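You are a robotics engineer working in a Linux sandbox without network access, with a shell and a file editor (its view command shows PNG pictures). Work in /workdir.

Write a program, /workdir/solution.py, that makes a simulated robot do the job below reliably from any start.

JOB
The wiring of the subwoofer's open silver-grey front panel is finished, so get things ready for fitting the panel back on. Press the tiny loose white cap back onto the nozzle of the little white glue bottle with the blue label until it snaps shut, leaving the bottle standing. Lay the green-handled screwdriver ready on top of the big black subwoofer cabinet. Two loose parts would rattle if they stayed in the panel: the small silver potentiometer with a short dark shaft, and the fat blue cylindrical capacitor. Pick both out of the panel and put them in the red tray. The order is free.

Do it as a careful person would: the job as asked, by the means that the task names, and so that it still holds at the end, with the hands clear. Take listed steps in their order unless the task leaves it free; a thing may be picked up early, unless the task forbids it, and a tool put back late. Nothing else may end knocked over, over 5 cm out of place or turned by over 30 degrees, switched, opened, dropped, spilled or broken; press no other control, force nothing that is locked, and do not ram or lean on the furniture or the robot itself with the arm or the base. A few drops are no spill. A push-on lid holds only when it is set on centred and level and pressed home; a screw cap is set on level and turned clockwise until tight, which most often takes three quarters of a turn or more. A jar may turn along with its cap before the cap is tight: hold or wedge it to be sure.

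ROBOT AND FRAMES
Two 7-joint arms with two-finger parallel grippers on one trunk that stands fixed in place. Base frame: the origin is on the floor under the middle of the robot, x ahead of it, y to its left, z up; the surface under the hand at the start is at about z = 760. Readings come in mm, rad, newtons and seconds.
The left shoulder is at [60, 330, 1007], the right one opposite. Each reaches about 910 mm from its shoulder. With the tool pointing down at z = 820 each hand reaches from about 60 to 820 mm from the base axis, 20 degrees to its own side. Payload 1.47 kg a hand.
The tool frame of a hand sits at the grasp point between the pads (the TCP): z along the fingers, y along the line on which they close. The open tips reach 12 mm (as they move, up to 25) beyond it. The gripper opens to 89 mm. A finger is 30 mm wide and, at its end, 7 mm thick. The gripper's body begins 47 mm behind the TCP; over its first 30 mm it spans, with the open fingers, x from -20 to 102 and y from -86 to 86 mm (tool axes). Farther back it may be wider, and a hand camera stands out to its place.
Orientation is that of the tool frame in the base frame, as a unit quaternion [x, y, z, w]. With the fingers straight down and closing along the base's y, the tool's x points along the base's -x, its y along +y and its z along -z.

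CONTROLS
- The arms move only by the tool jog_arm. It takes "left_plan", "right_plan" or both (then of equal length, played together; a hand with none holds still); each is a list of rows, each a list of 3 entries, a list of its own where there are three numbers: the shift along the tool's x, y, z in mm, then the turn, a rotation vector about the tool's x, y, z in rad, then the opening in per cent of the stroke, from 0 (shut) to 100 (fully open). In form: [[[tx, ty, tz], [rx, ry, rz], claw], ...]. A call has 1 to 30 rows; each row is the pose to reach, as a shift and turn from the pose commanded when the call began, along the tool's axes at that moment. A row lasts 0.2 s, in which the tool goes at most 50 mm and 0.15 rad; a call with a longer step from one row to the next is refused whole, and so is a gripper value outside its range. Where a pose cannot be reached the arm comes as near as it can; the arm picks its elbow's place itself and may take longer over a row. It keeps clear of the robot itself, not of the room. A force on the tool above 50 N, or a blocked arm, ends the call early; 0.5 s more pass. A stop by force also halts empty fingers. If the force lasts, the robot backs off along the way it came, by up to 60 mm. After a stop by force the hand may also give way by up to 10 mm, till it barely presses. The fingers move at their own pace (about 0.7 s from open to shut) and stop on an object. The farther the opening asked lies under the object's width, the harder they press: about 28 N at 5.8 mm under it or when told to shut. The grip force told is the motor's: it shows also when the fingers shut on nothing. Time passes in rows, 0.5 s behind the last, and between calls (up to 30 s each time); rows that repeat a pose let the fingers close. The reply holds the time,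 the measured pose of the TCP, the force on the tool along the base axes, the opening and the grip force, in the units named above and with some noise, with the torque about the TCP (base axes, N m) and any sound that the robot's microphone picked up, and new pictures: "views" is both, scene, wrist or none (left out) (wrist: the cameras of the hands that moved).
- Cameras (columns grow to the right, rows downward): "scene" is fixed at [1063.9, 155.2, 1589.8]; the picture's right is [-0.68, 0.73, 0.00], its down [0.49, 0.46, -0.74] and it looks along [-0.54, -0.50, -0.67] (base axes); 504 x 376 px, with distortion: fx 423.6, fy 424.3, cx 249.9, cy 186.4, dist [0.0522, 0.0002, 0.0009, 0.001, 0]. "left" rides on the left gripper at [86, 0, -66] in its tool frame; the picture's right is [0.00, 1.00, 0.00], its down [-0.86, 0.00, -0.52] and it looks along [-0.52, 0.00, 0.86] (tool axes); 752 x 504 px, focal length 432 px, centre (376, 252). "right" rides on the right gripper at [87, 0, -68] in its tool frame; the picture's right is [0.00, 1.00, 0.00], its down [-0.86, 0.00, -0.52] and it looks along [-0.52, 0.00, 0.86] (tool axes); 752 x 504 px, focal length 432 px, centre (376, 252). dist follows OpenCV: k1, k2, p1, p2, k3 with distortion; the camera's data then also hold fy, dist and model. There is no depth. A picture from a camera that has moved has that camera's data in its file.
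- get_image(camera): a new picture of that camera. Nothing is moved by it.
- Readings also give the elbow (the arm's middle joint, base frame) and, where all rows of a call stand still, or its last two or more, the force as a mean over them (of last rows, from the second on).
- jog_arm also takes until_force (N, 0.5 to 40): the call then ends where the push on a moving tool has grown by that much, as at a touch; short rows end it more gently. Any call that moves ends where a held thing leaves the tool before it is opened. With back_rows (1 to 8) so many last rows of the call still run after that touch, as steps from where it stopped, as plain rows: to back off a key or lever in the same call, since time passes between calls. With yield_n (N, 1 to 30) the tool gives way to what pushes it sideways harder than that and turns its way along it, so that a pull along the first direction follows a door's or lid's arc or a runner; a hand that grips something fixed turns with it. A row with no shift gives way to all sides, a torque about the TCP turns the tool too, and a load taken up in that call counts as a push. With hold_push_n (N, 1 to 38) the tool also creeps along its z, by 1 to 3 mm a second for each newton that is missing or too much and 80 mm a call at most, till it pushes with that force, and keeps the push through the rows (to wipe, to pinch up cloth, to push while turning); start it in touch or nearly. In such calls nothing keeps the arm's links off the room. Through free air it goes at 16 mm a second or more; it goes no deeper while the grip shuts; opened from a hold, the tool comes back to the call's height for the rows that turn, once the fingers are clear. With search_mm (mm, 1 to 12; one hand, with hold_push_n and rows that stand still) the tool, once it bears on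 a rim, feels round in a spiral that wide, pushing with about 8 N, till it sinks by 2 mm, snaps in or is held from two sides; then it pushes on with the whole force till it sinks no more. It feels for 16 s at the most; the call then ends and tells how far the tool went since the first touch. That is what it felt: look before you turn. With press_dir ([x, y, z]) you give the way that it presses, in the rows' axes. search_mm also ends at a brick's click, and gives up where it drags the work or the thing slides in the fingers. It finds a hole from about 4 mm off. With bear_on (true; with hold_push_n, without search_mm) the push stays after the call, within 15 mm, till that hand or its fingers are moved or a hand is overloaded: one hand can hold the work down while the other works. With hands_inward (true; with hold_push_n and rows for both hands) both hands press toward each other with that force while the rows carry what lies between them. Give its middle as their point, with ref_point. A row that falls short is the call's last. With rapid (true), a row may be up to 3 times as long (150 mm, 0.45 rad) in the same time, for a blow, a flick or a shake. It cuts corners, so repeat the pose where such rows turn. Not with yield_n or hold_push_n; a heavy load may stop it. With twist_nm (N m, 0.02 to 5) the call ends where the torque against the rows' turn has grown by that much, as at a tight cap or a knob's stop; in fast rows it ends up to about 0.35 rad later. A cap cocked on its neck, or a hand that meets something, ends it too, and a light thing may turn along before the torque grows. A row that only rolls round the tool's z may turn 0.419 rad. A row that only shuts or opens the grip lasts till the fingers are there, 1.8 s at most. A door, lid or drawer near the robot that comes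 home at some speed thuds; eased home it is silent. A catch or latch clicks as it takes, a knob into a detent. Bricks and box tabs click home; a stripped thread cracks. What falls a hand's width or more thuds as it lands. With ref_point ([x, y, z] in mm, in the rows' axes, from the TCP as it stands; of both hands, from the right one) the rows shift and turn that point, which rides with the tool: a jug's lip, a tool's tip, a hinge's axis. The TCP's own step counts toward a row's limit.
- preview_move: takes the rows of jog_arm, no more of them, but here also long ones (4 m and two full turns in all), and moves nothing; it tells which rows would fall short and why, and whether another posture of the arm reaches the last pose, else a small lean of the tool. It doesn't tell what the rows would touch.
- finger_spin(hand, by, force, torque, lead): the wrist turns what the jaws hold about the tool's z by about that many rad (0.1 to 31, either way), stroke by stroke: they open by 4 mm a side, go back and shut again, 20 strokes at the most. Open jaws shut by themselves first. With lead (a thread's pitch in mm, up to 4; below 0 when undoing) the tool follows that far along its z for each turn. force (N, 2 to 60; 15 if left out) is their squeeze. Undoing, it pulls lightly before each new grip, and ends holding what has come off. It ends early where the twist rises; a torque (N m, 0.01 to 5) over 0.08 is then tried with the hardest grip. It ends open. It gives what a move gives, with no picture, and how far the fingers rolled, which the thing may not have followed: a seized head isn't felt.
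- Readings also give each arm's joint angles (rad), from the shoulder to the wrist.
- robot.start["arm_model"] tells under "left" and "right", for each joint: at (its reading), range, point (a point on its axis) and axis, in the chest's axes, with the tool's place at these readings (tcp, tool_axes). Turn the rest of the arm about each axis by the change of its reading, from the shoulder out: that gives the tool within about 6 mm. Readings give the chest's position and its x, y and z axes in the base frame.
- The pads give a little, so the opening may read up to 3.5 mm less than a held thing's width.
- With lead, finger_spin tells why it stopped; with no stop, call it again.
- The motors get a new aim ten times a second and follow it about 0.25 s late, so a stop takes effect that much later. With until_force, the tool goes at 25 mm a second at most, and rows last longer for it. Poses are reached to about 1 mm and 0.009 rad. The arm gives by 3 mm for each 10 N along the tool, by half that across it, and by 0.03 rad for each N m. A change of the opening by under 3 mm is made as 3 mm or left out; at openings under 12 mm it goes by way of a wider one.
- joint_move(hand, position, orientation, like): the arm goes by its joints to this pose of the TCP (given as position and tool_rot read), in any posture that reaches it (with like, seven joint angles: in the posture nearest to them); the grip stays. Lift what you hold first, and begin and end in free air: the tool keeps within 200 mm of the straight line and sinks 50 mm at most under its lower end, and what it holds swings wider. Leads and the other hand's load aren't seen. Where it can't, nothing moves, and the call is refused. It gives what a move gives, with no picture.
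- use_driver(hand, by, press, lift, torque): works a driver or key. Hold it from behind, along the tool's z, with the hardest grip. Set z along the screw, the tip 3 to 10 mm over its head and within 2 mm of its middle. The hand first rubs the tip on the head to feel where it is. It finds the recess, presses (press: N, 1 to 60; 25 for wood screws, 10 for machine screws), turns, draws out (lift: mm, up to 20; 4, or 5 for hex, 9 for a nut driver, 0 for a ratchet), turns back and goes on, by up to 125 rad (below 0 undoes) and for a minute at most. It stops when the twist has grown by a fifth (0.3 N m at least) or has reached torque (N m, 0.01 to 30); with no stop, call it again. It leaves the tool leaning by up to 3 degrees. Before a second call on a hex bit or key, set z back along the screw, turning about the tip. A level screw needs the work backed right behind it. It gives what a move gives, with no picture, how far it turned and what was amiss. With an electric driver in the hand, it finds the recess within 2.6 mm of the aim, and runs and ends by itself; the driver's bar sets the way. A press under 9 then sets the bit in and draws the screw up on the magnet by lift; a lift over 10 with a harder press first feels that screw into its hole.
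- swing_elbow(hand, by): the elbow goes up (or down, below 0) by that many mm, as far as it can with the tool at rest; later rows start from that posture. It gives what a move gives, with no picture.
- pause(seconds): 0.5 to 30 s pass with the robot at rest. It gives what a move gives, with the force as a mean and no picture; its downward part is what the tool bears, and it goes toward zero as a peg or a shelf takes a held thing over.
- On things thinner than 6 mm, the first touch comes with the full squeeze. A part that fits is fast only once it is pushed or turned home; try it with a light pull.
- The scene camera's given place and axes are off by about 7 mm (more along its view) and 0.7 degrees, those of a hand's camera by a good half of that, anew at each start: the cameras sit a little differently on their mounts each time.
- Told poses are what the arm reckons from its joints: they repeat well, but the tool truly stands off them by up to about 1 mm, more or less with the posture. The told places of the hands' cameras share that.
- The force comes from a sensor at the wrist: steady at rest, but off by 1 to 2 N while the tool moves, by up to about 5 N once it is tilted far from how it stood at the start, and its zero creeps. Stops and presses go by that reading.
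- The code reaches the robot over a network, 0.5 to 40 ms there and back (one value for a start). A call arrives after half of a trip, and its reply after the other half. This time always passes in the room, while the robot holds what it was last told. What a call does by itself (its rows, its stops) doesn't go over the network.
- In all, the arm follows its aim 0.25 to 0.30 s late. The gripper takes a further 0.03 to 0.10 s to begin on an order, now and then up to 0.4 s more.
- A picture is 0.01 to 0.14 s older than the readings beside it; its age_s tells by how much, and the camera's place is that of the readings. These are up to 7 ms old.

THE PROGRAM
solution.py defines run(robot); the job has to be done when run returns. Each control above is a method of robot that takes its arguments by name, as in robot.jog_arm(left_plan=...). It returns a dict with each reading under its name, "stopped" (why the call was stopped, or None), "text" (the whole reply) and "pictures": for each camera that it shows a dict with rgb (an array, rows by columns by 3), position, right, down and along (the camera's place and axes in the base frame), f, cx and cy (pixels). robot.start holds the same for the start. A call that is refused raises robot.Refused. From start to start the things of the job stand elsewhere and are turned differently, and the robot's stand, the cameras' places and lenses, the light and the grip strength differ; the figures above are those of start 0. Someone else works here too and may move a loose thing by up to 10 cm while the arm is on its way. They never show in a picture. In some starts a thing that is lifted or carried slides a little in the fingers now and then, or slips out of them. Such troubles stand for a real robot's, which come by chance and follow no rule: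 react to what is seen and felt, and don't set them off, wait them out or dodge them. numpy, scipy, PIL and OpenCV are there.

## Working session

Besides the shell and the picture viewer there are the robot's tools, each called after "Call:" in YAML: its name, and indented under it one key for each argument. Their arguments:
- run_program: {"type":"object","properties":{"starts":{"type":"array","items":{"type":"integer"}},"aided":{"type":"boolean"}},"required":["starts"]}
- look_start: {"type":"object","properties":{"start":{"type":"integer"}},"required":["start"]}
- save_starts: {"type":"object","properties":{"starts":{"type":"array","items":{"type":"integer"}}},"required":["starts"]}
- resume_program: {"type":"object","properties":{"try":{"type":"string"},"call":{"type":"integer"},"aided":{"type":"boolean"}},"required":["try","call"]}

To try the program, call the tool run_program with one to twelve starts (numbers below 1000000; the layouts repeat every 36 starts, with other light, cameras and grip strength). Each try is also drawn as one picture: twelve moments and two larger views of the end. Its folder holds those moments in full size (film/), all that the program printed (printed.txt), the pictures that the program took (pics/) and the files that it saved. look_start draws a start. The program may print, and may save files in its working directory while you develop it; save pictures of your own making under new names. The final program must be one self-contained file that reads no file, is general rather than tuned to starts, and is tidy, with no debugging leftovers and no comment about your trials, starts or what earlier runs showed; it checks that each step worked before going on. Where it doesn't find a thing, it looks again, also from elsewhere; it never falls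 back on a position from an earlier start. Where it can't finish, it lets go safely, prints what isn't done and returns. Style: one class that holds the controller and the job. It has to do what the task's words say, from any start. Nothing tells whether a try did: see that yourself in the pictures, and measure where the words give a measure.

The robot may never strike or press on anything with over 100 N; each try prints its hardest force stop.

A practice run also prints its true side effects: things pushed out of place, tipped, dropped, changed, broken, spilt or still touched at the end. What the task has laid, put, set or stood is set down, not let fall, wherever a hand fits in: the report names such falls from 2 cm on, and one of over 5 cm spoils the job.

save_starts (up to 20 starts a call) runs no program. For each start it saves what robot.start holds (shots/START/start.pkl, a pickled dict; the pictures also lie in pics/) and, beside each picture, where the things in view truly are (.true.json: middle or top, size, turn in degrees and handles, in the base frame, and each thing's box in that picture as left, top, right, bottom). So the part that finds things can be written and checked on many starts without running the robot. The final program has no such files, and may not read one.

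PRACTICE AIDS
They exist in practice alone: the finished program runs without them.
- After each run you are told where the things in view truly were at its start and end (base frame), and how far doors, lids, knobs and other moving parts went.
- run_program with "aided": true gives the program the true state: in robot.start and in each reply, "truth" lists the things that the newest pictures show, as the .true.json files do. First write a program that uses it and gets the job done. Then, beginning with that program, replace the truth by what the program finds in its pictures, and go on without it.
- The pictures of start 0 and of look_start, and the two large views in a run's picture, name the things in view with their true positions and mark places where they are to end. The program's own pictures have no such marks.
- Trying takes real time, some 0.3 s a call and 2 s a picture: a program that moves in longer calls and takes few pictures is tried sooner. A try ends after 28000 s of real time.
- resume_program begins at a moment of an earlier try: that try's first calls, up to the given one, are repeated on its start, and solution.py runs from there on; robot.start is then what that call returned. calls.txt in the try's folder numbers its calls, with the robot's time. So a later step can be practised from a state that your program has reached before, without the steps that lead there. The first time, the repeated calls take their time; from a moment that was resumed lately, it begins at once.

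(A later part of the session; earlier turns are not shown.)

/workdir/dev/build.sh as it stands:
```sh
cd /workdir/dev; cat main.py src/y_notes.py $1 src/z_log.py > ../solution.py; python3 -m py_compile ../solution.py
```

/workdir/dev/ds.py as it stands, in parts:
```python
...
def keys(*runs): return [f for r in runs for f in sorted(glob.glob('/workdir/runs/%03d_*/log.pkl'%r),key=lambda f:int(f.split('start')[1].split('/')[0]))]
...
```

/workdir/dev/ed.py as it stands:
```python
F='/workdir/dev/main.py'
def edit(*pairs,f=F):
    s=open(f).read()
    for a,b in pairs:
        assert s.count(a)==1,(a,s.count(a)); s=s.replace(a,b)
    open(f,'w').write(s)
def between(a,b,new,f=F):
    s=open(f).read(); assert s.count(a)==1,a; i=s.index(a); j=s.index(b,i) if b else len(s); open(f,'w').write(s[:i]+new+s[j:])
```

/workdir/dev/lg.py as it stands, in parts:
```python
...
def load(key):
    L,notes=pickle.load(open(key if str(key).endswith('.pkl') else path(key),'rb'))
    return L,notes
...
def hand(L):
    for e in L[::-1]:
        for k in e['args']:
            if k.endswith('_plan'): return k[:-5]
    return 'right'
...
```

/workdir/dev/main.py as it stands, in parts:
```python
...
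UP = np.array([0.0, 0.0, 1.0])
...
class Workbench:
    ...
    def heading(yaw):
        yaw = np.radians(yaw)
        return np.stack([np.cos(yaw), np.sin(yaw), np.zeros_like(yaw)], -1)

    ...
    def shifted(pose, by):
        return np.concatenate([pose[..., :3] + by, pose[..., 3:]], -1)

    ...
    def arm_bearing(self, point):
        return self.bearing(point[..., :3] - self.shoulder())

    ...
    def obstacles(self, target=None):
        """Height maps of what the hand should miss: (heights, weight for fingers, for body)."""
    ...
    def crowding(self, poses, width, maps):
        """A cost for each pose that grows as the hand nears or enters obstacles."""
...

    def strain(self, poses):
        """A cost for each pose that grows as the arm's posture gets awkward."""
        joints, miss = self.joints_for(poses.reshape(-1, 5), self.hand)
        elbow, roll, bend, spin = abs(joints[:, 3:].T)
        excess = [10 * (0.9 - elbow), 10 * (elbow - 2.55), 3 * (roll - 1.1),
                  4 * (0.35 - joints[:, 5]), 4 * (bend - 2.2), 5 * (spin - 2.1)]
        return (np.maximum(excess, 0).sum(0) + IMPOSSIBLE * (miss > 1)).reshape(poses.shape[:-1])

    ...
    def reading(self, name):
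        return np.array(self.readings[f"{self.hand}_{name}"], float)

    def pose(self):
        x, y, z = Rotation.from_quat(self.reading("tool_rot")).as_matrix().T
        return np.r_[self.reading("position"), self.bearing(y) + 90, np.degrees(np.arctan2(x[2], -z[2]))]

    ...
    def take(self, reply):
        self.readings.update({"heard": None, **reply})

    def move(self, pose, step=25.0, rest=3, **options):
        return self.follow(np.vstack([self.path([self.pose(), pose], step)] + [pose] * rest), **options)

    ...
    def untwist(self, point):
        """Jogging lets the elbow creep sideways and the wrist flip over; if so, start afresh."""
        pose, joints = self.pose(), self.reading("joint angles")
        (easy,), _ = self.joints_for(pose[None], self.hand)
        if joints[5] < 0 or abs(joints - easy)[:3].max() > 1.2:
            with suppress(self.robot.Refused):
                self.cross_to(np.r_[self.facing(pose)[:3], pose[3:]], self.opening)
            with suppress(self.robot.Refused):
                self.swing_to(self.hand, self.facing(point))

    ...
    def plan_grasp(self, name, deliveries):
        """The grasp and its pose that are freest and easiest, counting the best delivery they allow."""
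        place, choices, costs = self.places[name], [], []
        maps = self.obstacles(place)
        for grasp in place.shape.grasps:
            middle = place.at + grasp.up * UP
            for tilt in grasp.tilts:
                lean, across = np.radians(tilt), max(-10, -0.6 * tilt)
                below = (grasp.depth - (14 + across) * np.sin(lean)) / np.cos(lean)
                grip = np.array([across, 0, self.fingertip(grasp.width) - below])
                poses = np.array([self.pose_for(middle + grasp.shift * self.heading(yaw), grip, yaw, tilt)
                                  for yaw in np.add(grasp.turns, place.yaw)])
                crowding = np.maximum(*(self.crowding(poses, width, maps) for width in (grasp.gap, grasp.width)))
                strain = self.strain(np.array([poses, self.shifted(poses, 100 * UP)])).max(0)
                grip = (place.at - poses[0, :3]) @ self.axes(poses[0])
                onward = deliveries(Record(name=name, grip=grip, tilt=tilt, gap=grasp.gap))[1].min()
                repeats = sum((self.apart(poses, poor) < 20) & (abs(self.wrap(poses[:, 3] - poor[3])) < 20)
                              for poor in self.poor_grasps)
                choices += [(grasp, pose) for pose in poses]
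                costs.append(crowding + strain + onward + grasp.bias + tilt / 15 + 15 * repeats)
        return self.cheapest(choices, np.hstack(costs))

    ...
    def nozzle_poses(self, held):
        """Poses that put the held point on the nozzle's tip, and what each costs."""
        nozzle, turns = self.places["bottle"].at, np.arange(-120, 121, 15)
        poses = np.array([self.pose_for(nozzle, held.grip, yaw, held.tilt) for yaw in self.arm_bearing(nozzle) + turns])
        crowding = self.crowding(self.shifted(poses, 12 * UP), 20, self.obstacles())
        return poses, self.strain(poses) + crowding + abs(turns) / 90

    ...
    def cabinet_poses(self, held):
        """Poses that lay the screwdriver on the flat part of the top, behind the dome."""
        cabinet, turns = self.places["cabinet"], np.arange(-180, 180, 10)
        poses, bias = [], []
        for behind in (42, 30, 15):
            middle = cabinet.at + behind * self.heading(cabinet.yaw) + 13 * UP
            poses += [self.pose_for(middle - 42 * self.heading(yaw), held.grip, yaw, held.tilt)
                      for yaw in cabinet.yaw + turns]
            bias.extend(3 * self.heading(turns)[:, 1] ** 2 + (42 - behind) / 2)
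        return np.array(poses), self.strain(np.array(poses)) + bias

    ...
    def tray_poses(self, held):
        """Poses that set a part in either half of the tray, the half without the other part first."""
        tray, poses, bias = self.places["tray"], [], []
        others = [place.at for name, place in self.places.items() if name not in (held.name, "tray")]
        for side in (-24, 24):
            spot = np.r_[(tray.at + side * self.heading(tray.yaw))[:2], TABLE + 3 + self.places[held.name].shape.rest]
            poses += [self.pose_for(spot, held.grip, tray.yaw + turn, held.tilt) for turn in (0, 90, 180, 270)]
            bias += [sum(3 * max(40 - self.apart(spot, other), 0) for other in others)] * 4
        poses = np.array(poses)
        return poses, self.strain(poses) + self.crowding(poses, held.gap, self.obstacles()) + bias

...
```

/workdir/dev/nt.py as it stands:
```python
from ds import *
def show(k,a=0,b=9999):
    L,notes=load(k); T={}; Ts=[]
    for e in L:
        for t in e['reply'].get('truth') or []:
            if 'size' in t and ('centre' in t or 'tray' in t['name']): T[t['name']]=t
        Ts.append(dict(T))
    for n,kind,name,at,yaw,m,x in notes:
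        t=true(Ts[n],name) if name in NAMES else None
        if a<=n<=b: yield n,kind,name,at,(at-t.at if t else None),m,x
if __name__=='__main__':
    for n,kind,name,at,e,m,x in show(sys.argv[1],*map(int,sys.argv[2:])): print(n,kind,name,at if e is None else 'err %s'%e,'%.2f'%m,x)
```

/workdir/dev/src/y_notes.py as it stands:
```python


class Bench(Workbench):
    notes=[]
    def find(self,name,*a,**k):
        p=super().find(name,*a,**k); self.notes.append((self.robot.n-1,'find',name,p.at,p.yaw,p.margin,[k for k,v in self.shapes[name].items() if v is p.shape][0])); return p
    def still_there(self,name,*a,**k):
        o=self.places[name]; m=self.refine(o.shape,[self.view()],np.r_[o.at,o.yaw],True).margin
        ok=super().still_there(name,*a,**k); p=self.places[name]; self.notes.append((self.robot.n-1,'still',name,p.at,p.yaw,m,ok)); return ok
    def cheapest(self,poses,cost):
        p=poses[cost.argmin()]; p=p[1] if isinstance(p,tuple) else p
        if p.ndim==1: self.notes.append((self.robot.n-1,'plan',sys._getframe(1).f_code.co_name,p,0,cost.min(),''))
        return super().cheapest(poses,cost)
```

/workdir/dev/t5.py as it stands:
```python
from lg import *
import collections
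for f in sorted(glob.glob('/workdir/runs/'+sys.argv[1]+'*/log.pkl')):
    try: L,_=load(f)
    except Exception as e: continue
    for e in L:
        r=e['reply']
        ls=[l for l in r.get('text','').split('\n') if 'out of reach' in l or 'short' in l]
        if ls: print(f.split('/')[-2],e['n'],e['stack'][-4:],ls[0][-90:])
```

```bash
cd /workdir/dev && python3 lg.py 29:172823 58 78 | cut -c1-150; python3 t5.py 029 | cut -c1-230 | head -14; python3 - <<'E'
from lg import *
for k,a,b in(('29:172823',58,74),('29:338446',50,61),('29:295240',53,64),('25:79210',50,60)):
    L,_=load(k); print(k)
    for e in L[a:b]:
        r=e['reply']; print(e['n'],e['stack'][-3:-1],np.array(r['right_joint angles']).round(2).tolist(),r['right_elbow'])
L,_=load('29:172823'); print(L[67]['reply']['text'][:900])
E
cat src/z_log.py | head -40
```

```text
58 134 pick:screwdriv/set_opening [ 599.1 -431.9  791.1] [-0.4 -0.3  0.5] 24.1    
59 136 lay_screwdrive/pick:screwdriv [ 599.5 -432.2  831.3] [-0.4 -0.3 -0.3] 24.1    
60 139 lay_screwdrive/rise_to [ 599.3 -432.2 1064.5] [-0.5 -0.4 -0.5] 24.1    
61 142 travel/cross_to [ 891.5 -271.  1065.2] [ 0.4 -1.4  0.3] 24.1    
62 143 lay_screwdrive/travel [ 891.9 -270.2 1064.6] [-0.2 -1.   0.4] 24.1    
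63 150 lay_screwdrive/set_down [ 896.4 -269.6 1023.1] [-0.2 -0.9  1.3] 24.1 stopped in row 30 (right hand): the forc   
64 151 release/set_opening [ 896.4 -269.6 1023.1] [-0.2 -0.9  1.1] 37.0    
65 153 release/rise_to [ 894.5 -268.2 1061.9] [-0.3 -1.6  0.9] 37.0    
66 154 travel/cross_to [ 874.8 -271.5 1098.7] [-0.2 -1.2  1.1] 88.8    
67 155 travel/cross_to [ 873.5 -271.6 1101.5] [-0.2 -1.2  1.6] 88.8    
68 156 travel/cross_to [ 872.4 -271.9 1102.6] [-0.4 -1.5  1.1] 88.8    
69 157 travel/cross_to [ 870.5 -271.7 1101.9] [ 0.  -1.2  1.2] 88.8    
70 158 travel/cross_to [ 910.6 -269.7 1101.6] [ 0.  -1.8  1.7] 88.8    
71 160 inspect/travel [ 910.6 -268.3 1100.2] [-0.5 -1.5  1.6] 88.8   P 
72 161 search:screwdr/inspect [ 898.1 -255.3 1100.8] [-0.1 -1.5  1.5] 88.8   P 
73 162 travel/cross_to [ 894.8 -248.1 1101.8] [-0.5 -1.5  1.1] 88.8    
74 162 travel/cross_to [ 892.5 -243.4 1102. ] [ 0.4 -1.9  1.2] 88.8    
75 163 travel/cross_to [ 890.6 -252.4 1102. ] [ 0.1 -1.4  1. ] 88.8    
76 164 travel/cross_to [ 889.  -261.7 1102.9] [-0.1 -1.8  1.6] 88.8    
77 165 travel/cross_to [ 887.3 -262.1 1103.7] [ 0.  -1.1  1.3] 88.8    
78 166 travel/cross_to [ 886.5 -262.2 1104. ] [ 0.1 -1.6  1.4] 88.8    
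029_start172823 61 ['lay_screwdriver', 'travel', 'cross_to', 'follow'] s far as the arm can: row 15 (row 15: the arm is stretched; short by 6.0 mm and 0.035 rad)
029_start172823 62 ['lay_screwdriver', 'travel', 'move', 'follow']  as far as the arm can: row 1 (row 1: the arm is stretched; short by 6.0 mm and 0.017 rad)
029_start172823 66 ['inspect', 'travel', 'cross_to', 'follow'] n: row 2 (row 2: joint 4 at its end (1 is at the shoulder); short by 9.0 mm and 0.017 rad)
029_start172823 67 ['inspect', 'travel', 'cross_to', 'follow'] : row 1 (row 1: joint 4 at its end (1 is at the shoulder); short by 25.0 mm and 0.035 rad)
029_start172823 68 ['inspect', 'travel', 'cross_to', 'follow'] : row 1 (row 1: joint 4 at its end (1 is at the shoulder); short by 31.0 mm and 0.017 rad)
029_start172823 69 ['inspect', 'travel', 'cross_to', 'follow'] : row 1 (row 1: joint 4 at its end (1 is at the shoulder); short by 30.0 mm and 0.017 rad)
029_start172823 72 ['search:screwdriver', 'inspect', 'move', 'follow'] an: row 2 (row 2: joint 4 at its end (1 is at the shoulder); short by 21.0 mm and 0.0 rad)
029_start172823 73 ['inspect', 'travel', 'cross_to', 'follow'] : row 1 (row 1: joint 4 at its end (1 is at the shoulder); short by 18.0 mm and 0.035 rad)
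029_start172823 74 ['inspect', 'travel', 'cross_to', 'follow'] : row 1 (row 1: joint 4 at its end (1 is at the shoulder); short by 19.0 mm and 0.035 rad)
029_start172823 75 ['inspect', 'travel', 'cross_to', 'follow'] : row 1 (row 1: joint 4 at its end (1 is at the shoulder); short by 22.0 mm and 0.035 rad)
029_start172823 76 ['inspect', 'travel', 'cross_to', 'follow'] : row 1 (row 1: joint 4 at its end (1 is at the shoulder); short by 21.0 mm and 0.017 rad)
029_start172823 77 ['inspect', 'travel', 'cross_to', 'follow'] : row 1 (row 1: joint 4 at its end (1 is at the shoulder); short by 28.0 mm and 0.052 rad)
029_start172823 78 ['inspect', 'travel', 'cross_to', 'follow'] : row 1 (row 1: joint 4 at its end (1 is at the shoulder); short by 27.0 mm and 0.052 rad)
029_start172823 79 ['inspect', 'travel', 'cross_to', 'follow'] : row 1 (row 1: joint 4 at its end (1 is at the shoulder); short by 29.0 mm and 0.035 rad)
29:172823
58 ['lay_screwdriver', 'pick:screwdriver'] [0.02, 0.57, 0.03, 1.88, -0.92, 0.97, 2.27] [262.0, -325.2, 1225.0]
59 ['pick:screwdriver', 'move'] [0.02, 0.49, 0.04, 1.88, -0.88, 1.03, 2.19] [245.0, -324.9, 1240.0]
60 ['rise_to', 'move'] [0.04, 0.23, 0.05, 1.61, -0.72, 1.44, 1.82] [176.9, -321.9, 1280.8]
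61 ['travel', 'cross_to'] [-0.04, 1.04, 0.46, 0.51, -0.52, 0.94, 0.17] [337.8, -319.0, 1113.0]
62 ['travel', 'move'] [-0.03, 1.08, 0.46, 0.43, -0.5, 0.97, 0.14] [341.0, -313.9, 1102.8]
63 ['set_down', 'move'] [-0.07, 1.0, 0.39, 0.7, -0.44, 0.78, 0.17] [334.1, -330.1, 1123.0]
64 ['set_down', 'release'] [-0.07, 1.0, 0.39, 0.7, -0.44, 0.78, 0.17] [334.1, -330.1, 1123.0]
65 ['rise_to', 'move'] [0.02, 1.12, 0.29, 0.35, -0.32, 0.98, 0.08] [344.8, -308.0, 1089.0]
66 ['travel', 'cross_to'] [0.09, 1.28, 0.3, -0.04, -0.32, 1.16, 0.02] [352.0, -286.9, 1044.1]
67 ['travel', 'cross_to'] [0.1, 1.28, 0.3, -0.07, -0.32, 1.17, 0.02] [352.0, -286.0, 1042.0]
68 ['travel', 'cross_to'] [0.09, 1.27, 0.3, -0.05, -0.32, 1.17, 0.02] [352.0, -287.1, 1044.9]
69 ['travel', 'cross_to'] [0.1, 1.28, 0.36, -0.08, -0.37, 1.18, 0.02] [351.0, -281.2, 1043.0]
70 ['travel', 'cross_to'] [0.05, 1.24, 0.36, 0.13, -0.37, 0.9, 0.03] [351.1, -296.0, 1056.9]
71 ['travel', 'move'] [0.06, 1.26, 0.35, 0.09, -0.37, 0.9, 0.03] [352.1, -293.2, 1048.9]
72 ['inspect', 'move'] [0.12, 1.33, 0.35, -0.06, -0.38, 0.98, 0.04] [351.9, -278.0, 1029.0]
73 ['travel', 'cross_to'] [0.13, 1.32, 0.34, -0.05, -0.38, 1.0, 0.03] [352.0, -275.0, 1030.9]
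29:338446
50 ['lay_screwdriver', 'pick:screwdriver'] [0.17, 0.57, -0.14, 1.89, -0.83, 0.91, 2.21] [261.1, -304.0, 1224.8]
51 ['pick:screwdriver', 'move'] [0.17, 0.49, -0.14, 1.89, -0.8, 0.97, 2.15] [243.0, -306.0, 1240.9]
52 ['rise_to', 'move'] [0.2, 0.22, -0.13, 1.62, -0.68, 1.41, 1.8] [175.1, -313.0, 1281.0]
53 ['travel', 'cross_to'] [0.01, 1.08, 0.31, 0.41, -0.35, 0.96, 0.12] [342.0, -312.1, 1100.2]
54 ['travel', 'move'] [0.01, 1.08, 0.31, 0.41, -0.35, 0.96, 0.12] [342.0, -312.1, 1100.2]
55 ['set_down', 'move'] [-0.04, 1.0, 0.3, 0.68, -0.35, 0.78, 0.14] [334.0, -324.9, 1123.0]
56 ['set_down', 'release'] [-0.04, 0.99, 0.3, 0.71, -0.35, 0.77, 0.14] [332.9, -326.1, 1126.0]
57 ['rise_to', 'move'] [0.02, 1.12, 0.29, 0.37, -0.31, 0.97, 0.08] [345.0, -310.1, 1090.2]
58 ['travel', 'cross_to'] [-0.18, 0.44, 0.34, 1.3, -0.25, 0.54, 0.13] [231.0, -345.0, 1250.0]
59 ['travel', 'move'] [-0.18, 0.44, 0.33, 1.32, -0.25, 0.52, 0.14] [230.1, -343.9, 1250.9]
60 ['inspect', 'move'] [-0.15, 0.33, 0.32, 1.46, -0.28, 0.49, 0.22] [203.9, -336.0, 1267.9]
29:295240
53 ['lay_screwdriver', 'pick:screwdriver'] [-2.09, -1.2, 1.99, 1.92, 0.26, 0.7, 1.55] [242.2, -111.1, 1095.0]
54 ['pick:screwdriver', 'move'] [-2.06, -1.13, 1.92, 1.94, 0.22, 0.75, 1.52] [232.0, -112.9, 1116.0]
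55 ['rise_to', 'move'] [-1.95, -0.88, 1.57, 1.73, 0.05, 1.12, 1.31] [191.9, -139.1, 1192.9]
56 ['travel', 'cross_to'] [-2.94, -1.11, 2.67, 0.51, 0.51, 0.7, -0.12] [342.0, -296.0, 1096.2]
57 ['travel', 'move'] [-2.93, -1.09, 2.66, 0.55, 0.52, 0.68, -0.12] [341.1, -294.1, 1100.1]
58 ['set_down', 'move'] [-2.84, -1.08, 2.57, 0.74, 0.69, 0.56, -0.24] [334.9, -273.8, 1107.0]
59 ['set_down', 'release'] [-2.84, -1.08, 2.57, 0.74, 0.69, 0.56, -0.24] [334.9, -273.8, 1107.0]
60 ['rise_to', 'move'] [-2.89, -1.11, 2.53, 0.54, 0.65, 0.71, -0.16] [341.0, -290.0, 1097.9]
61 ['untwist', 'cross_to'] [-0.59, -0.9, 0.5, 2.5, 0.81, 0.7, -0.56] [-92.9, -196.9, 1225.0]
62 ['inspect', 'untwist'] [0.07, -0.45, 0.0, 2.03, 0.0, 1.21, -0.0] [-19.2, -335.2, 1294.0]
63 ['travel', 'cross_to'] [0.06, 0.44, 0.01, 1.3, -0.0, 0.52, -0.0] [231.1, -319.0, 1251.1]
25:79210
50 ['lay_screwdriver', 'pick:screwdriver'] [-2.17, -1.04, 2.04, 1.94, 0.3, 0.69, 1.46] [248.1, -139.1, 1136.0]
51 ['pick:screwdriver', 'move'] [-2.13, -0.98, 1.96, 1.94, 0.27, 0.75, 1.43] [235.8, -138.9, 1151.8]
52 ['rise_to', 'move'] [-2.01, -0.74, 1.64, 1.66, 0.07, 1.2, 1.28] [192.0, -172.0, 1222.0]
53 ['travel', 'cross_to'] [-2.97, -1.1, 2.66, 0.4, 0.46, 0.98, -0.05] [341.9, -306.3, 1098.1]
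54 ['travel', 'move'] [-2.97, -1.1, 2.67, 0.4, 0.46, 0.98, -0.06] [341.9, -306.3, 1098.1]
55 ['set_down', 'move'] [-2.85, -1.02, 2.54, 0.69, 0.6, 0.83, -0.15] [330.1, -279.9, 1123.1]
56 ['set_down', 'release'] [-2.86, -1.03, 2.54, 0.68, 0.6, 0.84, -0.15] [331.0, -280.9, 1119.8]
57 ['rise_to', 'move'] [-2.89, -1.18, 2.0, 0.37, 1.12, 1.08, -0.14] [341.9, -305.9, 1098.1]
58 ['untwist', 'cross_to'] [-3.06, -1.23, 2.67, 0.08, 0.44, 1.13, 0.02] [353.0, -329.9, 1059.9]
59 ['inspect', 'untwist'] [0.07, -0.45, 0.0, 2.04, -0.0, 1.2, 0.0] [-20.0, -334.9, 1293.9]
time: 155.2
left_position: [299.6, 560.0, 1199.6]
left_tool_rot: [0.925, 0.381, 0.002, -0.001]
left_wrist_force: [-0.3, -0.1, -0.1]
left_ft_torque: [0.02, -0.06, 0.01]
left_width: 88.8
left_gripper_force: 0.0
left_joint angles: [-0.717, -0.391, -0.031, 1.749, -0.012, 1.78, 0.031]
left_elbow: [11.0, 289.9, 1298.1]
right_position: [873.5, -271.6, 1101.5]
right_tool_rot: [0.929, 0.026, 0.369, -0.014]
right_wrist_force: [-0.2, -1.2, 1.6]
right_ft_torque: [0.13, 0.13, 0.13]
right_width: 88.8
right_gripper_force: 0.0
right_joint angles: [0.098, 1.283, 0.304, -0.066, -0.319, 1.166, 0.021]
right_elbow: [352.0, -286.0, 1042.0]
right hand out of reach, approached as far as the arm can: row 1 (row 1: joint 4 at its end (1 is at the shoulder); short by 25.0 mm and 0.035 rad)
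right joints allow a turn about the tool's z of: [2.967, -2.967]
chest position: [-0.1, -0.1, 1007.1]
chest axes: [[1.0, 0.0, 


import pickle, traceback, sys, time
class Spy:
    def __init__(s,r): s.r=r; s.start=r.start; s.Refused=r.Refused; s.log=[]; s.n=0; s.T={}; s.note('start',{},r.start)
    def note(s,name,k,r):
        f=sys._getframe(); st=[]
        while f: 
            if 'self' in f.f_locals: st.append(f.f_code.co_name+(':'+f.f_locals['name'] if isinstance(f.f_locals.get('name'),str) else ''))
            if f.f_code.co_name=='attempt': break
            f=f.f_back
        q=dict(r); q['pictures']={c:{**p,'rgb':cv2.imencode('.png',p['rgb'],[cv2.IMWRITE_PNG_COMPRESSION,1])[1]} for c,p in (r.get('pictures') or {}).items()}
        s.log.append(dict(n=s.n,call=name,args=k,stack=st[::-1][1:],reply=q)); s.n+=1
        for t in r.get('truth') or []:
            if 'size' in t and ('centre' in t or 'tray' in t['name']): s.T[t['name']]=t
    def __getattr__(s,name):
        def f(**k):
            r=getattr(s.r,name)(**k); s.note(name,k,r); return r
        return f
def run(robot):
    spy=Spy(robot); w=Bench(spy)
    try: w.work()
    except Exception: traceback.print_exc(file=sys.stdout)
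    finally: pickle.dump((spy.log,w.notes),open('log.pkl','wb'))
```

```bash
cd /workdir/dev && python3 - <<'E'
from ed import *
edit(('"""Jogging lets the elbow creep sideways and the wrist flip over; if so, start afresh."""',
      '"""Jogging lets the elbow lock straight or creep sideways and the wrist flip over; if so, start afresh."""'),
     ("if joints[5] < 0 or abs(joints - easy)[:3].max() > 1.2:","if joints[3] < 0.45 or joints[5] < 0 or abs(joints - easy)[:3].max() > 1.2:"))
E
sh build.sh; cat > j4.py <<'E'
from nt import *
for k in keys(*map(int,sys.argv[2:])):
    L,_=load(k); h=hand(L); D={}
    for e in L:
        j=e['reply'].get(h+'_joint angles')
        if j and j[3]<float(sys.argv[1]):
            t=e['stack'][0][:10]+'/'+e['stack'][1][:8]; D[t]=min(D.get(t,9),round(j[3],2))
    if D: print(k.split('/')[-2][1:].replace('_start',':'),D)
E
python3 j4.py 0.85 22 25 28 | cut -c1-260
```

```text
22:100813 {'cap_bottle/pick:cap': 0.83, 'cap_bottle/bring_to': 0.82, 'lay_screwd/travel': 0.57, 'lay_screwd/set_down': 0.64, 'lay_screwd/screwdri': 0.83}
22:108014 {'lay_screwd/travel': 0.67, 'lay_screwd/set_down': 0.69}
22:115215 {'cap_bottle/pick:cap': 0.82, 'cap_bottle/bring_to': 0.81, 'cap_bottle/release': 0.84, 'lay_screwd/travel': 0.71, 'lay_screwd/set_down': 0.73}
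22:122416 {'lay_screwd/travel': 0.48, 'lay_screwd/set_down': 0.43}
22:129617 {'survey/locate:c': 0.83, 'lay_screwd/rise_to': 0.8, 'lay_screwd/travel': 0.54, 'lay_screwd/set_down': 0.56}
22:136818 {'lay_screwd/travel': 0.71, 'lay_screwd/set_down': 0.76}
22:151220 {'put_in_tra/travel': 0.47, 'put_in_tra/is_in_tr': 0.36}
22:158421 {'put_in_tra/travel': 0.61, 'put_in_tra/is_in_tr': 0.53}
22:172823 {'lay_screwd/travel': 0.4, 'lay_screwd/set_down': 0.35}
25:79210 {'lay_screwd/travel': 0.4, 'lay_screwd/set_down': 0.37, 'lay_screwd/screwdri': 0.08}
25:172823 {'lay_screwd/travel': 0.37, 'lay_screwd/set_down': 0.38, 'put_in_tra/travel': 0.73, 'put_in_tra/is_in_tr': 0.72}
25:230431 {'lay_screwd/travel': 0.78, 'lay_screwd/set_down': 0.78}
25:237632 {'lay_screwd/travel': 0.81, 'lay_screwd/set_down': 0.83}
25:244833 {'lay_screwd/travel': 0.57, 'lay_screwd/set_down': 0.64}
25:259235 {'lay_screwd/travel': 0.67, 'lay_screwd/set_down': 0.71}
25:266436 {'lay_screwd/screwdri': 0.78}
25:273637 {'lay_screwd/travel': 0.73, 'lay_screwd/set_down': 0.7}
25:280838 {'lay_screwd/screwdri': 0.76}
25:288039 {'lay_screwd/travel': 0.71, 'lay_screwd/set_down': 0.75}
25:295240 {'lay_screwd/travel': 0.39, 'lay_screwd/set_down': 0.39}
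28:17 {'lay_screwd/rise_to': 0.73, 'lay_screwd/travel': 0.63, 'lay_screwd/set_down': 0.6}
28:28 {'cap_bottle/slip_ove': 0.76, 'cap_bottle/press_ho': 0.81, 'cap_bottle/release': 0.75, 'lay_screwd/rise_to': 0.76, 'lay_screwd/travel': 0.62, 'lay_screwd/set_down': 0.66}
28:172823 {'lay_screwd/travel': 0.37, 'lay_screwd/set_down': 0.36, 'put_in_tra/travel': 0.79, 'put_in_tra/is_in_tr': 0.79}
28:338446 {'lay_screwd/travel': 0.37, 'lay_screwd/set_down': 0.39, 'put_in_tra/travel': 0.81, 'put_in_tra/is_in_tr': 0.78}
28:345647 {'lay_screwd/travel': 0.39, 'lay_screwd/set_down': 0.47}
28:360049 {'cap_bottle/pick:cap': 0.83, 'cap_bottle/bring_to': 0.83, 'lay_screwd/travel': 0.76, 'lay_screwd/set_down': 0.8}
```

Call:
run_program:
  starts: [172823,338446,79210]
  aided: true

```text
start 172823: the program ran to its end; ended at 278 s after 119 calls; force stops 0; side effects: none; picture: runs/030_start172823/film.png
truly, at the start (base frame, mm): instant glue bottle middle [643.0, -504.0, 811.0], turned 123.0 degrees; green screwdriver middle [600.0, -495.0, 774.0], turned -90.0 degrees; subwoofer cabinet middle [923.0, -276.0, 880.0], turned -78.0 degrees; loose potentiometer middle [656.0, -276.0, 783.0], turned -90.0 degrees; red scrap tray top [620.0, 20.0, 763.0], turned -90.0 degrees; blue capacitor middle [644.0, -357.0, 784.0], turned 0.0 degrees
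truly, at the end (base frame, mm): instant glue bottle middle [643.0, -504.0, 811.0], turned 123.0 degrees; green screwdriver middle [962.0, -266.0, 1004.0], turned 3.0 degrees; subwoofer cabinet middle [923.0, -276.0, 880.0], turned -78.0 degrees; loose potentiometer middle [621.0, -1.0, 776.0], turned -179.0 degrees; red scrap tray top [620.0, 20.0, 763.0], turned -90.0 degrees; blue capacitor middle [622.0, 47.0, 775.0], turned 1.0 degrees; red solder spool middle [642.0, -78.0, 800.0], turned 110.0 degrees; red scrap tray middle [620.0, 20.0, 772.0], turned -90.0 degrees; speaker mains cord middle [697.0, -129.0, 716.0]; satellite speaker middle [840.0, 3.0, 836.0], turned 107.0 degrees; black key fob middle [731.0, 190.0, 764.0], turned -125.0 degrees; ribbon cable wire middle [757.0, -269.0, 831.0]; ribbon cable wire middle [759.0, -271.0, 831.0]; speaker switch middle [507.0, -64.0, 626.0], turned to -11.0 degrees (shut -11.0, open 11.0); ribbon cable wire middle [760.0, -273.0, 832.0]; ribbon cable wire middle [761.0, -275.0, 833.0]
truly, parts that move: speaker switch turns from -11 (shut) to 11 (open) degrees: -11 at the start, -11 to -11 on the way, -11 at the end

start 338446: the program ran to its end; ended at 266 s after 113 calls; force stops 0; side effects: none; picture: runs/030_start338446/film.png
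truly, at the start (base frame, mm): instant glue bottle middle [655.0, -500.0, 811.0], turned 29.0 degrees; green screwdriver middle [600.0, -495.0, 774.0], turned -90.0 degrees; subwoofer cabinet middle [923.0, -276.0, 880.0], turned -78.0 degrees; loose potentiometer middle [656.0, -276.0, 783.0], turned -90.0 degrees; red scrap tray top [620.0, 20.0, 763.0], turned -90.0 degrees; blue capacitor middle [644.0, -357.0, 784.0], turned 0.0 degrees
truly, at the end (base frame, mm): instant glue bottle middle [656.0, -500.0, 811.0], turned 28.0 degrees; green screwdriver middle [963.0, -269.0, 1004.0], turned 4.0 degrees; subwoofer cabinet middle [923.0, -276.0, 880.0], turned -78.0 degrees; loose potentiometer middle [617.0, -6.0, 776.0], turned -64.0 degrees; red scrap tray top [620.0, 20.0, 763.0], turned -90.0 degrees; blue capacitor middle [618.0, 45.0, 774.0], turned 2.0 degrees; red solder spool middle [642.0, -78.0, 800.0], turned 110.0 degrees; red scrap tray middle [620.0, 20.0, 772.0], turned -90.0 degrees; satellite speaker middle [840.0, 2.0, 836.0], turned 107.0 degrees; speaker mains cord middle [697.0, -129.0, 716.0]; black key fob middle [731.0, 189.0, 764.0], turned -125.0 degrees; ribbon cable wire middle [757.0, -271.0, 831.0]; ribbon cable wire middle [759.0, -271.0, 831.0]; ribbon cable wire middle [760.0, -273.0, 832.0]; speaker switch middle [507.0, -64.0, 626.0], turned to -11.0 degrees (shut -11.0, open 11.0); ribbon cable wire middle [761.0, -275.0, 833.0]
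truly, parts that move: speaker switch turns from -11 (shut) to 11 (open) degrees: -11 at the start, -11 to -11 on the way, -11 at the end

start 79210: the program ran to its end; ended at 272 s after 113 calls; force stops 0; side effects: none; picture: runs/030_start79210/film.png
truly, at the start (base frame, mm): instant glue bottle middle [655.0, -500.0, 811.0], turned 29.0 degrees; green screwdriver middle [600.0, -495.0, 774.0], turned -90.0 degrees; subwoofer cabinet middle [923.0, -276.0, 880.0], turned -78.0 degrees; loose potentiometer middle [656.0, -276.0, 783.0], turned -90.0 degrees; red scrap tray top [620.0, 20.0, 763.0], turned -90.0 degrees; blue capacitor middle [644.0, -357.0, 784.0], turned 0.0 degrees; red solder spool middle [642.0, -78.0, 800.0], turned 110.0 degrees
truly, at the end (base frame, mm): instant glue bottle middle [656.0, -500.0, 811.0], turned 29.0 degrees; green screwdriver middle [966.0, -260.0, 1004.0], turned 2.0 degrees; subwoofer cabinet middle [923.0, -276.0, 880.0], turned -78.0 degrees; loose potentiometer middle [618.0, -4.0, 776.0], turned -104.0 degrees; red scrap tray top [621.0, 20.0, 763.0], turned -90.0 degrees; blue capacitor middle [626.0, 48.0, 775.0], turned 90.0 degrees; red solder spool middle [642.0, -78.0, 800.0], turned 110.0 degrees; red scrap tray middle [621.0, 20.0, 772.0], turned -90.0 degrees; satellite speaker middle [840.0, 2.0, 836.0], turned 107.0 degrees; speaker mains cord middle [697.0, -129.0, 716.0]; black key fob middle [731.0, 189.0, 764.0], turned -125.0 degrees; speaker switch middle [507.0, -64.0, 626.0], turned to -11.0 degrees (shut -11.0, open 11.0); white speaker wire middle [873.0, -45.0, 776.0]; speaker plug middle [500.0, -128.0, 618.0], turned -90.0 degrees; silver front panel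 middle [661.0, -321.0, 787.0], turned -105.0 degrees; lilac wire middle [697.0, -339.0, 792.0]
truly, parts that move: speaker switch turns from -11 (shut) to 11 (open) degrees: -11 at the start, -11 to -11 on the way, -11 at the end
```

```bash
cd /workdir/dev && python3 j4.py 0.85 30; python3 ana.py 29 30 | sed -E 's/(pot|C) slid@[0-9]+ \[[^]]*\];? ?//g' | cut -c1-420; python3 - <<'E'
from lg import *
for k,a,b in(('30:172823',63,70),('30:338446',56,63),('30:79210',56,63),('22:151220',80,112)):
    L,_=load(k); h=hand(L); print(k)
    for e in L[a:b]:
        r=e['reply']
        if k[0]=='3' or r[h+'_joint angles'][3]<.9: print(e['n'],e['stack'][-3:-1],np.array(r[h+'_joint angles']).round(2).tolist(),r[h+'_position'])
E
python3 nt.py 22:151220 70 120 | grep plan
```

```text
30:79210 {'lay_screwd/travel': 0.76, 'lay_screwd/set_down': 0.74}
30:172823 {'lay_screwd/travel': 0.69, 'lay_screwd/set_down': 0.7, 'put_in_tra/travel': 0.75, 'put_in_tra/is_in_tr': 0.76}
30:338446 {'lay_screwd/travel': 0.56, 'lay_screwd/set_down': 0.58}
029_start17 l ++++ touch 1 F7@40 cap slid@28 [-0.4  0.4  0.2  9. ]; cap slid@32 [ 0.   0.2  0.7 -9. ]; snap@40(7N); 
029_start172823 r ++-- touch 1 F13@40 picktouch@26; snap@40(12N)
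029_start230431 l ++++ touch 1 F16@39 snap@39(15N); 
029_start295240 r ++++ touch 1 F11@35 cap slid@26 [-0.5  2.1 -0.4  1. ]; snap@35(11N); 
029_start338446 r ++++ touch 1 F8@33 snap@33(8N); sd slid@55 [-2.1 -0.2  3.5  3. ]; 
029_start345647 r ++++ touch 1 F7@33 snap@33(7N); 
030_start79210 r ++++ touch 1 F6@33 snap@33(6N); sd slid@53 [-3.3  0.1  2.   0. ]; C moved@76 [2. 3. 1.]; C moved@98 [ 0. -4. -4.]; panel moved@98 [ 0. -4.  2.]; 
030_start172823 r ++++ touch 1 F14@40 sd moved@26 [ 5.  1. -2.]; snap@40(14N); 
030_start338446 r ++++ touch 1 F9@34 snap@34(9N); 
30:172823
63 ['set_down', 'move'] [-0.18, 1.03, 0.57, 0.83, -0.75, 0.54, 0.35] [915.6, -268.8, 1021.8]
64 ['set_down', 'release'] [-0.18, 1.03, 0.57, 0.83, -0.75, 0.54, 0.35] [915.6, -268.8, 1021.9]
65 ['rise_to', 'move'] [-0.15, 1.03, 0.58, 0.7, -0.71, 0.65, 0.29] [915.6, -268.2, 1061.8]
66 ['travel', 'cross_to'] [-0.44, 0.52, 0.72, 1.29, -0.58, 0.58, 0.31] [816.3, -275.8, 1175.4]
67 ['travel', 'move'] [-0.44, 0.52, 0.71, 1.28, -0.58, 0.59, 0.32] [817.5, -275.9, 1175.1]
68 ['inspect', 'move'] [-0.47, 0.4, 0.73, 1.44, -0.56, 0.54, 0.38] [787.3, -250.7, 1175.4]
69 ['inspect', 'move'] [-0.62, 0.42, 0.81, 1.45, -0.51, 0.52, 0.26] [790.2, -305.3, 1175.8]
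30:338446
56 ['travel', 'move'] [-0.07, 1.08, 0.47, 0.56, -0.56, 0.68, 0.19] [922.2, -268.7, 1063.8]
57 ['set_down', 'move'] [-0.12, 1.05, 0.45, 0.75, -0.58, 0.54, 0.24] [922.4, -268.5, 1021.1]
58 ['set_down', 'release'] [-0.12, 1.05, 0.45, 0.76, -0.58, 0.54, 0.25] [921.9, -267.7, 1021.1]
59 ['rise_to', 'move'] [-0.07, 1.08, 0.46, 0.58, -0.54, 0.67, 0.18] [921.5, -267.3, 1060.1]
60 ['travel', 'cross_to'] [-0.34, 0.49, 0.56, 1.29, -0.44, 0.56, 0.25] [818.0, -276.8, 1175.6]
61 ['travel', 'move'] [-0.34, 0.49, 0.56, 1.28, -0.44, 0.56, 0.25] [819.2, -276.6, 1175.5]
62 ['inspect', 'move'] [-0.34, 0.37, 0.56, 1.45, -0.46, 0.5, 0.32] [789.0, -249.6, 1174.9]
30:79210
56 ['set_down', 'release'] [-2.78, -1.02, 2.53, 0.85, 0.72, 0.52, -0.26] [913.9, -267.9, 1025.4]
57 ['rise_to', 'move'] [-2.81, -1.02, 2.5, 0.74, 0.7, 0.63, -0.21] [913.8, -267.8, 1064.9]
58 ['untwist', 'cross_to'] [-2.35, 0.91, 2.64, 2.48, -0.9, 0.77, 0.69] [478.8, -298.5, 1161.8]
59 ['inspect', 'untwist'] [0.07, -0.45, -0.0, 2.04, 0.0, 1.2, 0.0] [478.3, -299.6, 1160.0]
60 ['travel', 'cross_to'] [0.07, 0.44, 0.0, 1.29, -0.01, 0.52, 0.01] [821.2, -274.4, 1174.8]
61 ['travel', 'move'] [0.07, 0.44, 0.0, 1.29, -0.01, 0.52, 0.01] [821.1, -274.2, 1175.0]
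62 ['inspect', 'move'] [0.12, 0.33, -0.01, 1.45, -0.05, 0.47, 0.08] [791.5, -250.7, 1175.8]
22:151220
82 ['travel', 'cross_to'] [0.84, 0.97, 0.08, 0.48, -0.47, 2.05, 2.24] [517.9, 48.7, 1010.1]
87 ['rise_to', 'move'] [0.86, 1.03, 0.05, 0.36, -0.46, 2.1, 2.22] [518.2, 50.0, 1010.6]
80 plan delivery [518.8  49.2 793.5 274.3  30. ] 6.81 
95 plan plan_grasp [ 544.3 -352.8  807.    90.6   20. ] 4.25 
104 plan delivery [522.    1.5 794.3  93.5  20. ] 2.31 
```

```bash
cd /workdir/dev && python3 - <<'E'
from ed import *
edit(('''    def strain(self, poses):
        """A cost for each pose that grows as the arm's posture gets awkward."""
''','''    def strain(self, poses, rise=0):
        """A cost for each pose that grows as the arm's posture gets awkward, there or after a rise."""
        if rise:
            there, above = self.strain(np.array([poses, self.shifted(poses, rise * UP)]))
            return np.maximum(there, np.minimum(above, 80))
'''),
("excess = [10 * (0.9 - elbow),","excess = [25 * (0.9 - elbow),"),
("strain = self.strain(np.array([poses, self.shifted(poses, 100 * UP)])).max(0)\n                grip =","grip ="),
("costs.append(crowding + strain + onward","costs.append(crowding + self.strain(poses, 100) + onward"),
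("return poses, self.strain(poses) + crowding + abs(turns) / 90","return poses, self.strain(poses, 50) + crowding + abs(turns) / 90"),
("for behind in (42, 30, 15):","for behind, cost in ((42, 0), (35, 2), (26, 7), (15, 12)):"),
("(42 - behind) / 2)","cost)"),
("self.strain(np.array(poses)) + bias","self.strain(np.array(poses), 42) + bias"),
("return poses, self.strain(poses) + self.crowding(poses, held.gap, self.obstacles()) + bias","return poses, self.strain(poses, 200) + self.crowding(poses, held.gap, self.obstacles()) + bias"))
E
cat > src/x_lock.py <<'E'


class Bench(Bench):
    def set_down(self,pose):
        name=self.held.name; super().set_down(pose)
        if name!='screwdriver': return
        for _ in range(12):
            if self.reading('joint angles')[3]<.42: break
            p=self.pose(); self.move(self.shifted(p,12*self.heading(self.arm_bearing(p))))
        p=self.pose(); p=self.shifted(p,-5*self.heading(self.arm_bearing(p))); j=self.reading('joint angles'); j[3]=0.05; j[1]+=.15*np.sign(j[1])
        self.take(self.robot.joint_move(hand=self.hand,position=p[:3].tolist(),orientation=self.reading('tool_rot').tolist(),like=j.tolist()))
        print('LOCK',self.robot.n,self.reading('joint angles').round(2))
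E
sh build.sh src/x_lock.py; awk 'length>120' main.py | wc -l
```

```text
0
```

Call:
run_program:
  starts: [172823,79210,17,151220,122416]
  aided: true

```text
start 172823: the program ran to its end; ended at 287 s after 125 calls; force stops 0; side effects: none; picture: runs/031_start172823/film.png
truly, at the start (base frame, mm): instant glue bottle middle [643.0, -504.0, 811.0], turned 123.0 degrees; green screwdriver middle [600.0, -495.0, 774.0], turned -90.0 degrees; subwoofer cabinet middle [923.0, -276.0, 880.0], turned -78.0 degrees; loose potentiometer middle [656.0, -276.0, 783.0], turned -90.0 degrees; red scrap tray top [620.0, 20.0, 763.0], turned -90.0 degrees; blue capacitor middle [644.0, -357.0, 784.0], turned 0.0 degrees
truly, at the end (base frame, mm): instant glue bottle middle [643.0, -504.0, 811.0], turned 123.0 degrees; green screwdriver middle [955.0, -259.0, 1004.0], turned 4.0 degrees; subwoofer cabinet middle [923.0, -276.0, 880.0], turned -78.0 degrees; loose potentiometer middle [619.0, -6.0, 776.0], turned -89.0 degrees; red scrap tray top [620.0, 20.0, 763.0], turned -90.0 degrees; blue capacitor middle [620.0, 47.0, 775.0], turned 0.0 degrees; red solder spool middle [642.0, -78.0, 800.0], turned 110.0 degrees; red scrap tray middle [620.0, 20.0, 772.0], turned -90.0 degrees; speaker mains cord middle [697.0, -129.0, 716.0]; satellite speaker middle [840.0, 3.0, 836.0], turned 107.0 degrees; black key fob middle [731.0, 190.0, 764.0], turned -125.0 degrees; ribbon cable wire middle [757.0, -269.0, 831.0]; speaker switch middle [507.0, -64.0, 626.0], turned to -11.0 degrees (shut -11.0, open 11.0); ribbon cable wire middle [759.0, -271.0, 831.0]; ribbon cable wire middle [760.0, -273.0, 832.0]; ribbon cable wire middle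 [761.0, -275.0, 833.0]
truly, parts that move: speaker switch turns from -11 (shut) to 11 (open) degrees: -11 at the start, -11 to -11 on the way, -11 at the end
LOCK 70 [-2.85 -1.12  2.41  0.59  0.82  0.71 -0.23]

start 79210: the program ran to its end; ended at 270 s after 116 calls; force stops 0; side effects: none; picture: runs/031_start79210/film.png
truly, at the start (base frame, mm): instant glue bottle middle [655.0, -500.0, 811.0], turned 29.0 degrees; green screwdriver middle [600.0, -495.0, 774.0], turned -90.0 degrees; subwoofer cabinet middle [923.0, -276.0, 880.0], turned -78.0 degrees; loose potentiometer middle [656.0, -276.0, 783.0], turned -90.0 degrees; red scrap tray top [620.0, 20.0, 763.0], turned -90.0 degrees; blue capacitor middle [644.0, -357.0, 784.0], turned 0.0 degrees; red solder spool middle [642.0, -78.0, 800.0], turned 110.0 degrees
truly, at the end (base frame, mm): instant glue bottle middle [655.0, -499.0, 811.0], turned 29.0 degrees; green screwdriver middle [955.0, -259.0, 1004.0], turned 3.0 degrees; subwoofer cabinet middle [923.0, -276.0, 880.0], turned -78.0 degrees; loose potentiometer middle [620.0, -2.0, 776.0], turned -90.0 degrees; red scrap tray top [620.0, 20.0, 763.0], turned -90.0 degrees; blue capacitor middle [619.0, 47.0, 775.0], turned -1.0 degrees; red solder spool middle [642.0, -78.0, 800.0], turned 110.0 degrees; red scrap tray middle [620.0, 20.0, 772.0], turned -90.0 degrees; speaker mains cord middle [697.0, -129.0, 716.0]; satellite speaker middle [840.0, 2.0, 836.0], turned 107.0 degrees; black key fob middle [731.0, 189.0, 764.0], turned -125.0 degrees; speaker switch middle [507.0, -64.0, 626.0], turned to -11.0 degrees (shut -11.0, open 11.0); white speaker wire middle [873.0, -45.0, 776.0]; speaker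 plug middle [500.0, -128.0, 618.0], turned -90.0 degrees; silver front panel middle [661.0, -317.0, 785.0], turned -105.0 degrees; lilac wire middle [697.0, -334.0, 792.0]
truly, parts that move: speaker switch turns from -11 (shut) to 11 (open) degrees: -11 at the start, -11 to -11 on the way, -11 at the end
LOCK 61 [-2.88 -1.07  2.6   0.61  0.59  0.67 -0.17]

start 17: the program ran to its end; ended at 312 s after 132 calls; force stops 0; side effects: none; picture: runs/031_start17/film.png
truly, at the start (base frame, mm): instant glue bottle middle [838.0, 39.0, 811.0], turned 78.0 degrees; green screwdriver middle [810.0, -32.0, 774.0], turned -45.0 degrees; subwoofer cabinet middle [883.0, 351.0, 880.0], turned -33.0 degrees; loose potentiometer middle [694.0, 163.0, 783.0], turned -45.0 degrees; red scrap tray top [460.0, 346.0, 763.0], turned -45.0 degrees; blue capacitor middle [743.0, 97.0, 784.0], turned 45.0 degrees; red solder spool middle [544.0, 293.0, 800.0], turned 155.0 degrees
truly, at the end (base frame, mm): instant glue bottle middle [838.0, 40.0, 811.0], turned 78.0 degrees; green screwdriver middle [901.0, 393.0, 1004.0], turned 29.0 degrees; subwoofer cabinet middle [883.0, 351.0, 880.0], turned -33.0 degrees; loose potentiometer middle [446.0, 366.0, 776.0], turned 45.0 degrees; red scrap tray top [460.0, 346.0, 763.0], turned -45.0 degrees; blue capacitor middle [476.0, 328.0, 775.0], turned 40.0 degrees; red solder spool middle [544.0, 293.0, 800.0], turned 155.0 degrees; red scrap tray middle [460.0, 346.0, 772.0], turned -45.0 degrees; speaker mains cord middle [619.0, 295.0, 716.0]; satellite speaker middle [628.0, 490.0, 836.0], turned 152.0 degrees; ribbon cable wire middle [761.0, 239.0, 831.0]; ribbon cable wire middle [764.0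, 239.0, 831.0]; ribbon cable wire middle [766.0, 238.0, 832.0]; ribbon cable wire middle [768.0, 238.0, 833.0]; speaker switch middle [439.0, 207.0, 626.0], turned to -11.0 degrees (shut -11.0, open 11.0); speaker plug middle [479.0, 157.0, 618.0], turned -45.0 degrees
truly, parts that move: speaker switch turns from -11 (shut) to 11 (open) degrees: -11 at the start, -11 to -11 on the way, -11 at the end
LOCK 72 [ 0.07  1.19 -0.31  0.17 -0.04  1.17  0.52]

start 151220: the program ran to its end; ended at 308 s after 125 calls; force stops 0; side effects: none; picture: runs/031_start151220/film.png
truly, at the start (base frame, mm): instant glue bottle middle [547.0, -487.0, 811.0], turned -42.0 degrees; green screwdriver middle [500.0, -495.0, 774.0], turned -90.0 degrees; subwoofer cabinet middle [823.0, -276.0, 880.0], turned -78.0 degrees; loose potentiometer middle [556.0, -276.0, 783.0], turned -90.0 degrees; red scrap tray top [520.0, 20.0, 763.0], turned -90.0 degrees; blue capacitor middle [544.0, -357.0, 784.0], turned 0.0 degrees; red test probe middle [443.0, -531.0, 766.0], turned 90.0 degrees; glue cap middle [460.0, -470.0, 766.0], turned -90.0 degrees; black test probe middle [458.0, -536.0, 766.0], turned 90.0 degrees
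truly, at the end (base frame, mm): instant glue bottle middle [547.0, -487.0, 811.0], turned -42.0 degrees; green screwdriver middle [866.0, -273.0, 1004.0], turned 11.0 degrees; subwoofer cabinet middle [823.0, -276.0, 880.0], turned -78.0 degrees; loose potentiometer middle [520.0, 48.0, 776.0], turned -177.0 degrees; red scrap tray top [520.0, 20.0, 763.0], turned -90.0 degrees; blue capacitor middle [522.0, 0.0, 774.0], turned -177.0 degrees; red solder spool middle [542.0, -78.0, 800.0], turned 110.0 degrees; red scrap tray middle [520.0, 20.0, 772.0], turned -90.0 degrees; satellite speaker middle [740.0, 3.0, 836.0], turned 107.0 degrees; speaker mains cord middle [597.0, -129.0, 716.0]; ribbon cable wire middle [656.0, -273.0, 834.0]; ribbon cable wire middle [660.0, -273.0, 832.0]; ribbon cable wire middle [661.0, -275.0, 833.0]; ribbon cable wire middle [662.0, -277.0, 834.0]; white speaker wire middle [773.0, -45.0, 776.0]; silver front panel middle [561.0, -319.0, 786.0], turned -105.0 degrees
truly, parts that move: speaker switch turns from -11 (shut) to 11 (open) degrees: -11 at the start, -11 to -11 on the way, -11 at the end
LOCK 64 [ 0.03  1.16  0.24  0.15 -0.15  1.32 -0.15]

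start 122416: the program ran to its end; ended at 296 s after 136 calls; force stops 0; side effects: none; picture: runs/031_start122416/film.png
truly, at the start (base frame, mm): instant glue bottle middle [775.0, 68.0, 811.0], turned -100.0 degrees; green screwdriver middle [739.0, 39.0, 774.0], turned -45.0 degrees; subwoofer cabinet middle [812.0, 422.0, 880.0], turned -32.0 degrees; loose potentiometer middle [624.0, 234.0, 783.0], turned -45.0 degrees; red scrap tray top [389.0, 417.0, 763.0], turned -45.0 degrees; blue capacitor middle [672.0, 168.0, 784.0], turned 45.0 degrees
truly, at the end (base frame, mm): instant glue bottle middle [775.0, 68.0, 811.0], turned -100.0 degrees; green screwdriver middle [836.0, 455.0, 1004.0], turned 38.0 degrees; subwoofer cabinet middle [812.0, 422.0, 880.0], turned -32.0 degrees; loose potentiometer middle [407.0, 400.0, 776.0], turned -133.0 degrees; red scrap tray top [389.0, 418.0, 763.0], turned -45.0 degrees; blue capacitor middle [370.0, 433.0, 774.0], turned -133.0 degrees; red scrap tray middle [389.0, 418.0, 772.0], turned -45.0 degrees; black key fob middle [347.0, 616.0, 764.0], turned -80.0 degrees; red solder spool middle [474.0, 364.0, 800.0], turned 155.0 degrees; satellite speaker middle [557.0, 561.0, 836.0], turned 152.0 degrees; white speaker wire middle [613.0, 550.0, 776.0]; speaker mains cord middle [549.0, 366.0, 716.0]; speaker switch middle [368.0, 278.0, 626.0], turned to -11.0 degrees (shut -11.0, open 11.0); speaker plug middle [409.0, 228.0, 618.0], turned -45.0 degrees; satellite speaker middle [719.0, 606.0, 836.0], turned 145.0 degrees
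truly, parts that move: speaker switch turns from -11 (shut) to 11 (open) degrees: -11 at the start, -11 to -11 on the way, -11 at the end
LOCK 76 [-0.05  1.15 -0.19  0.14 -0.1   1.4   0.57]
```

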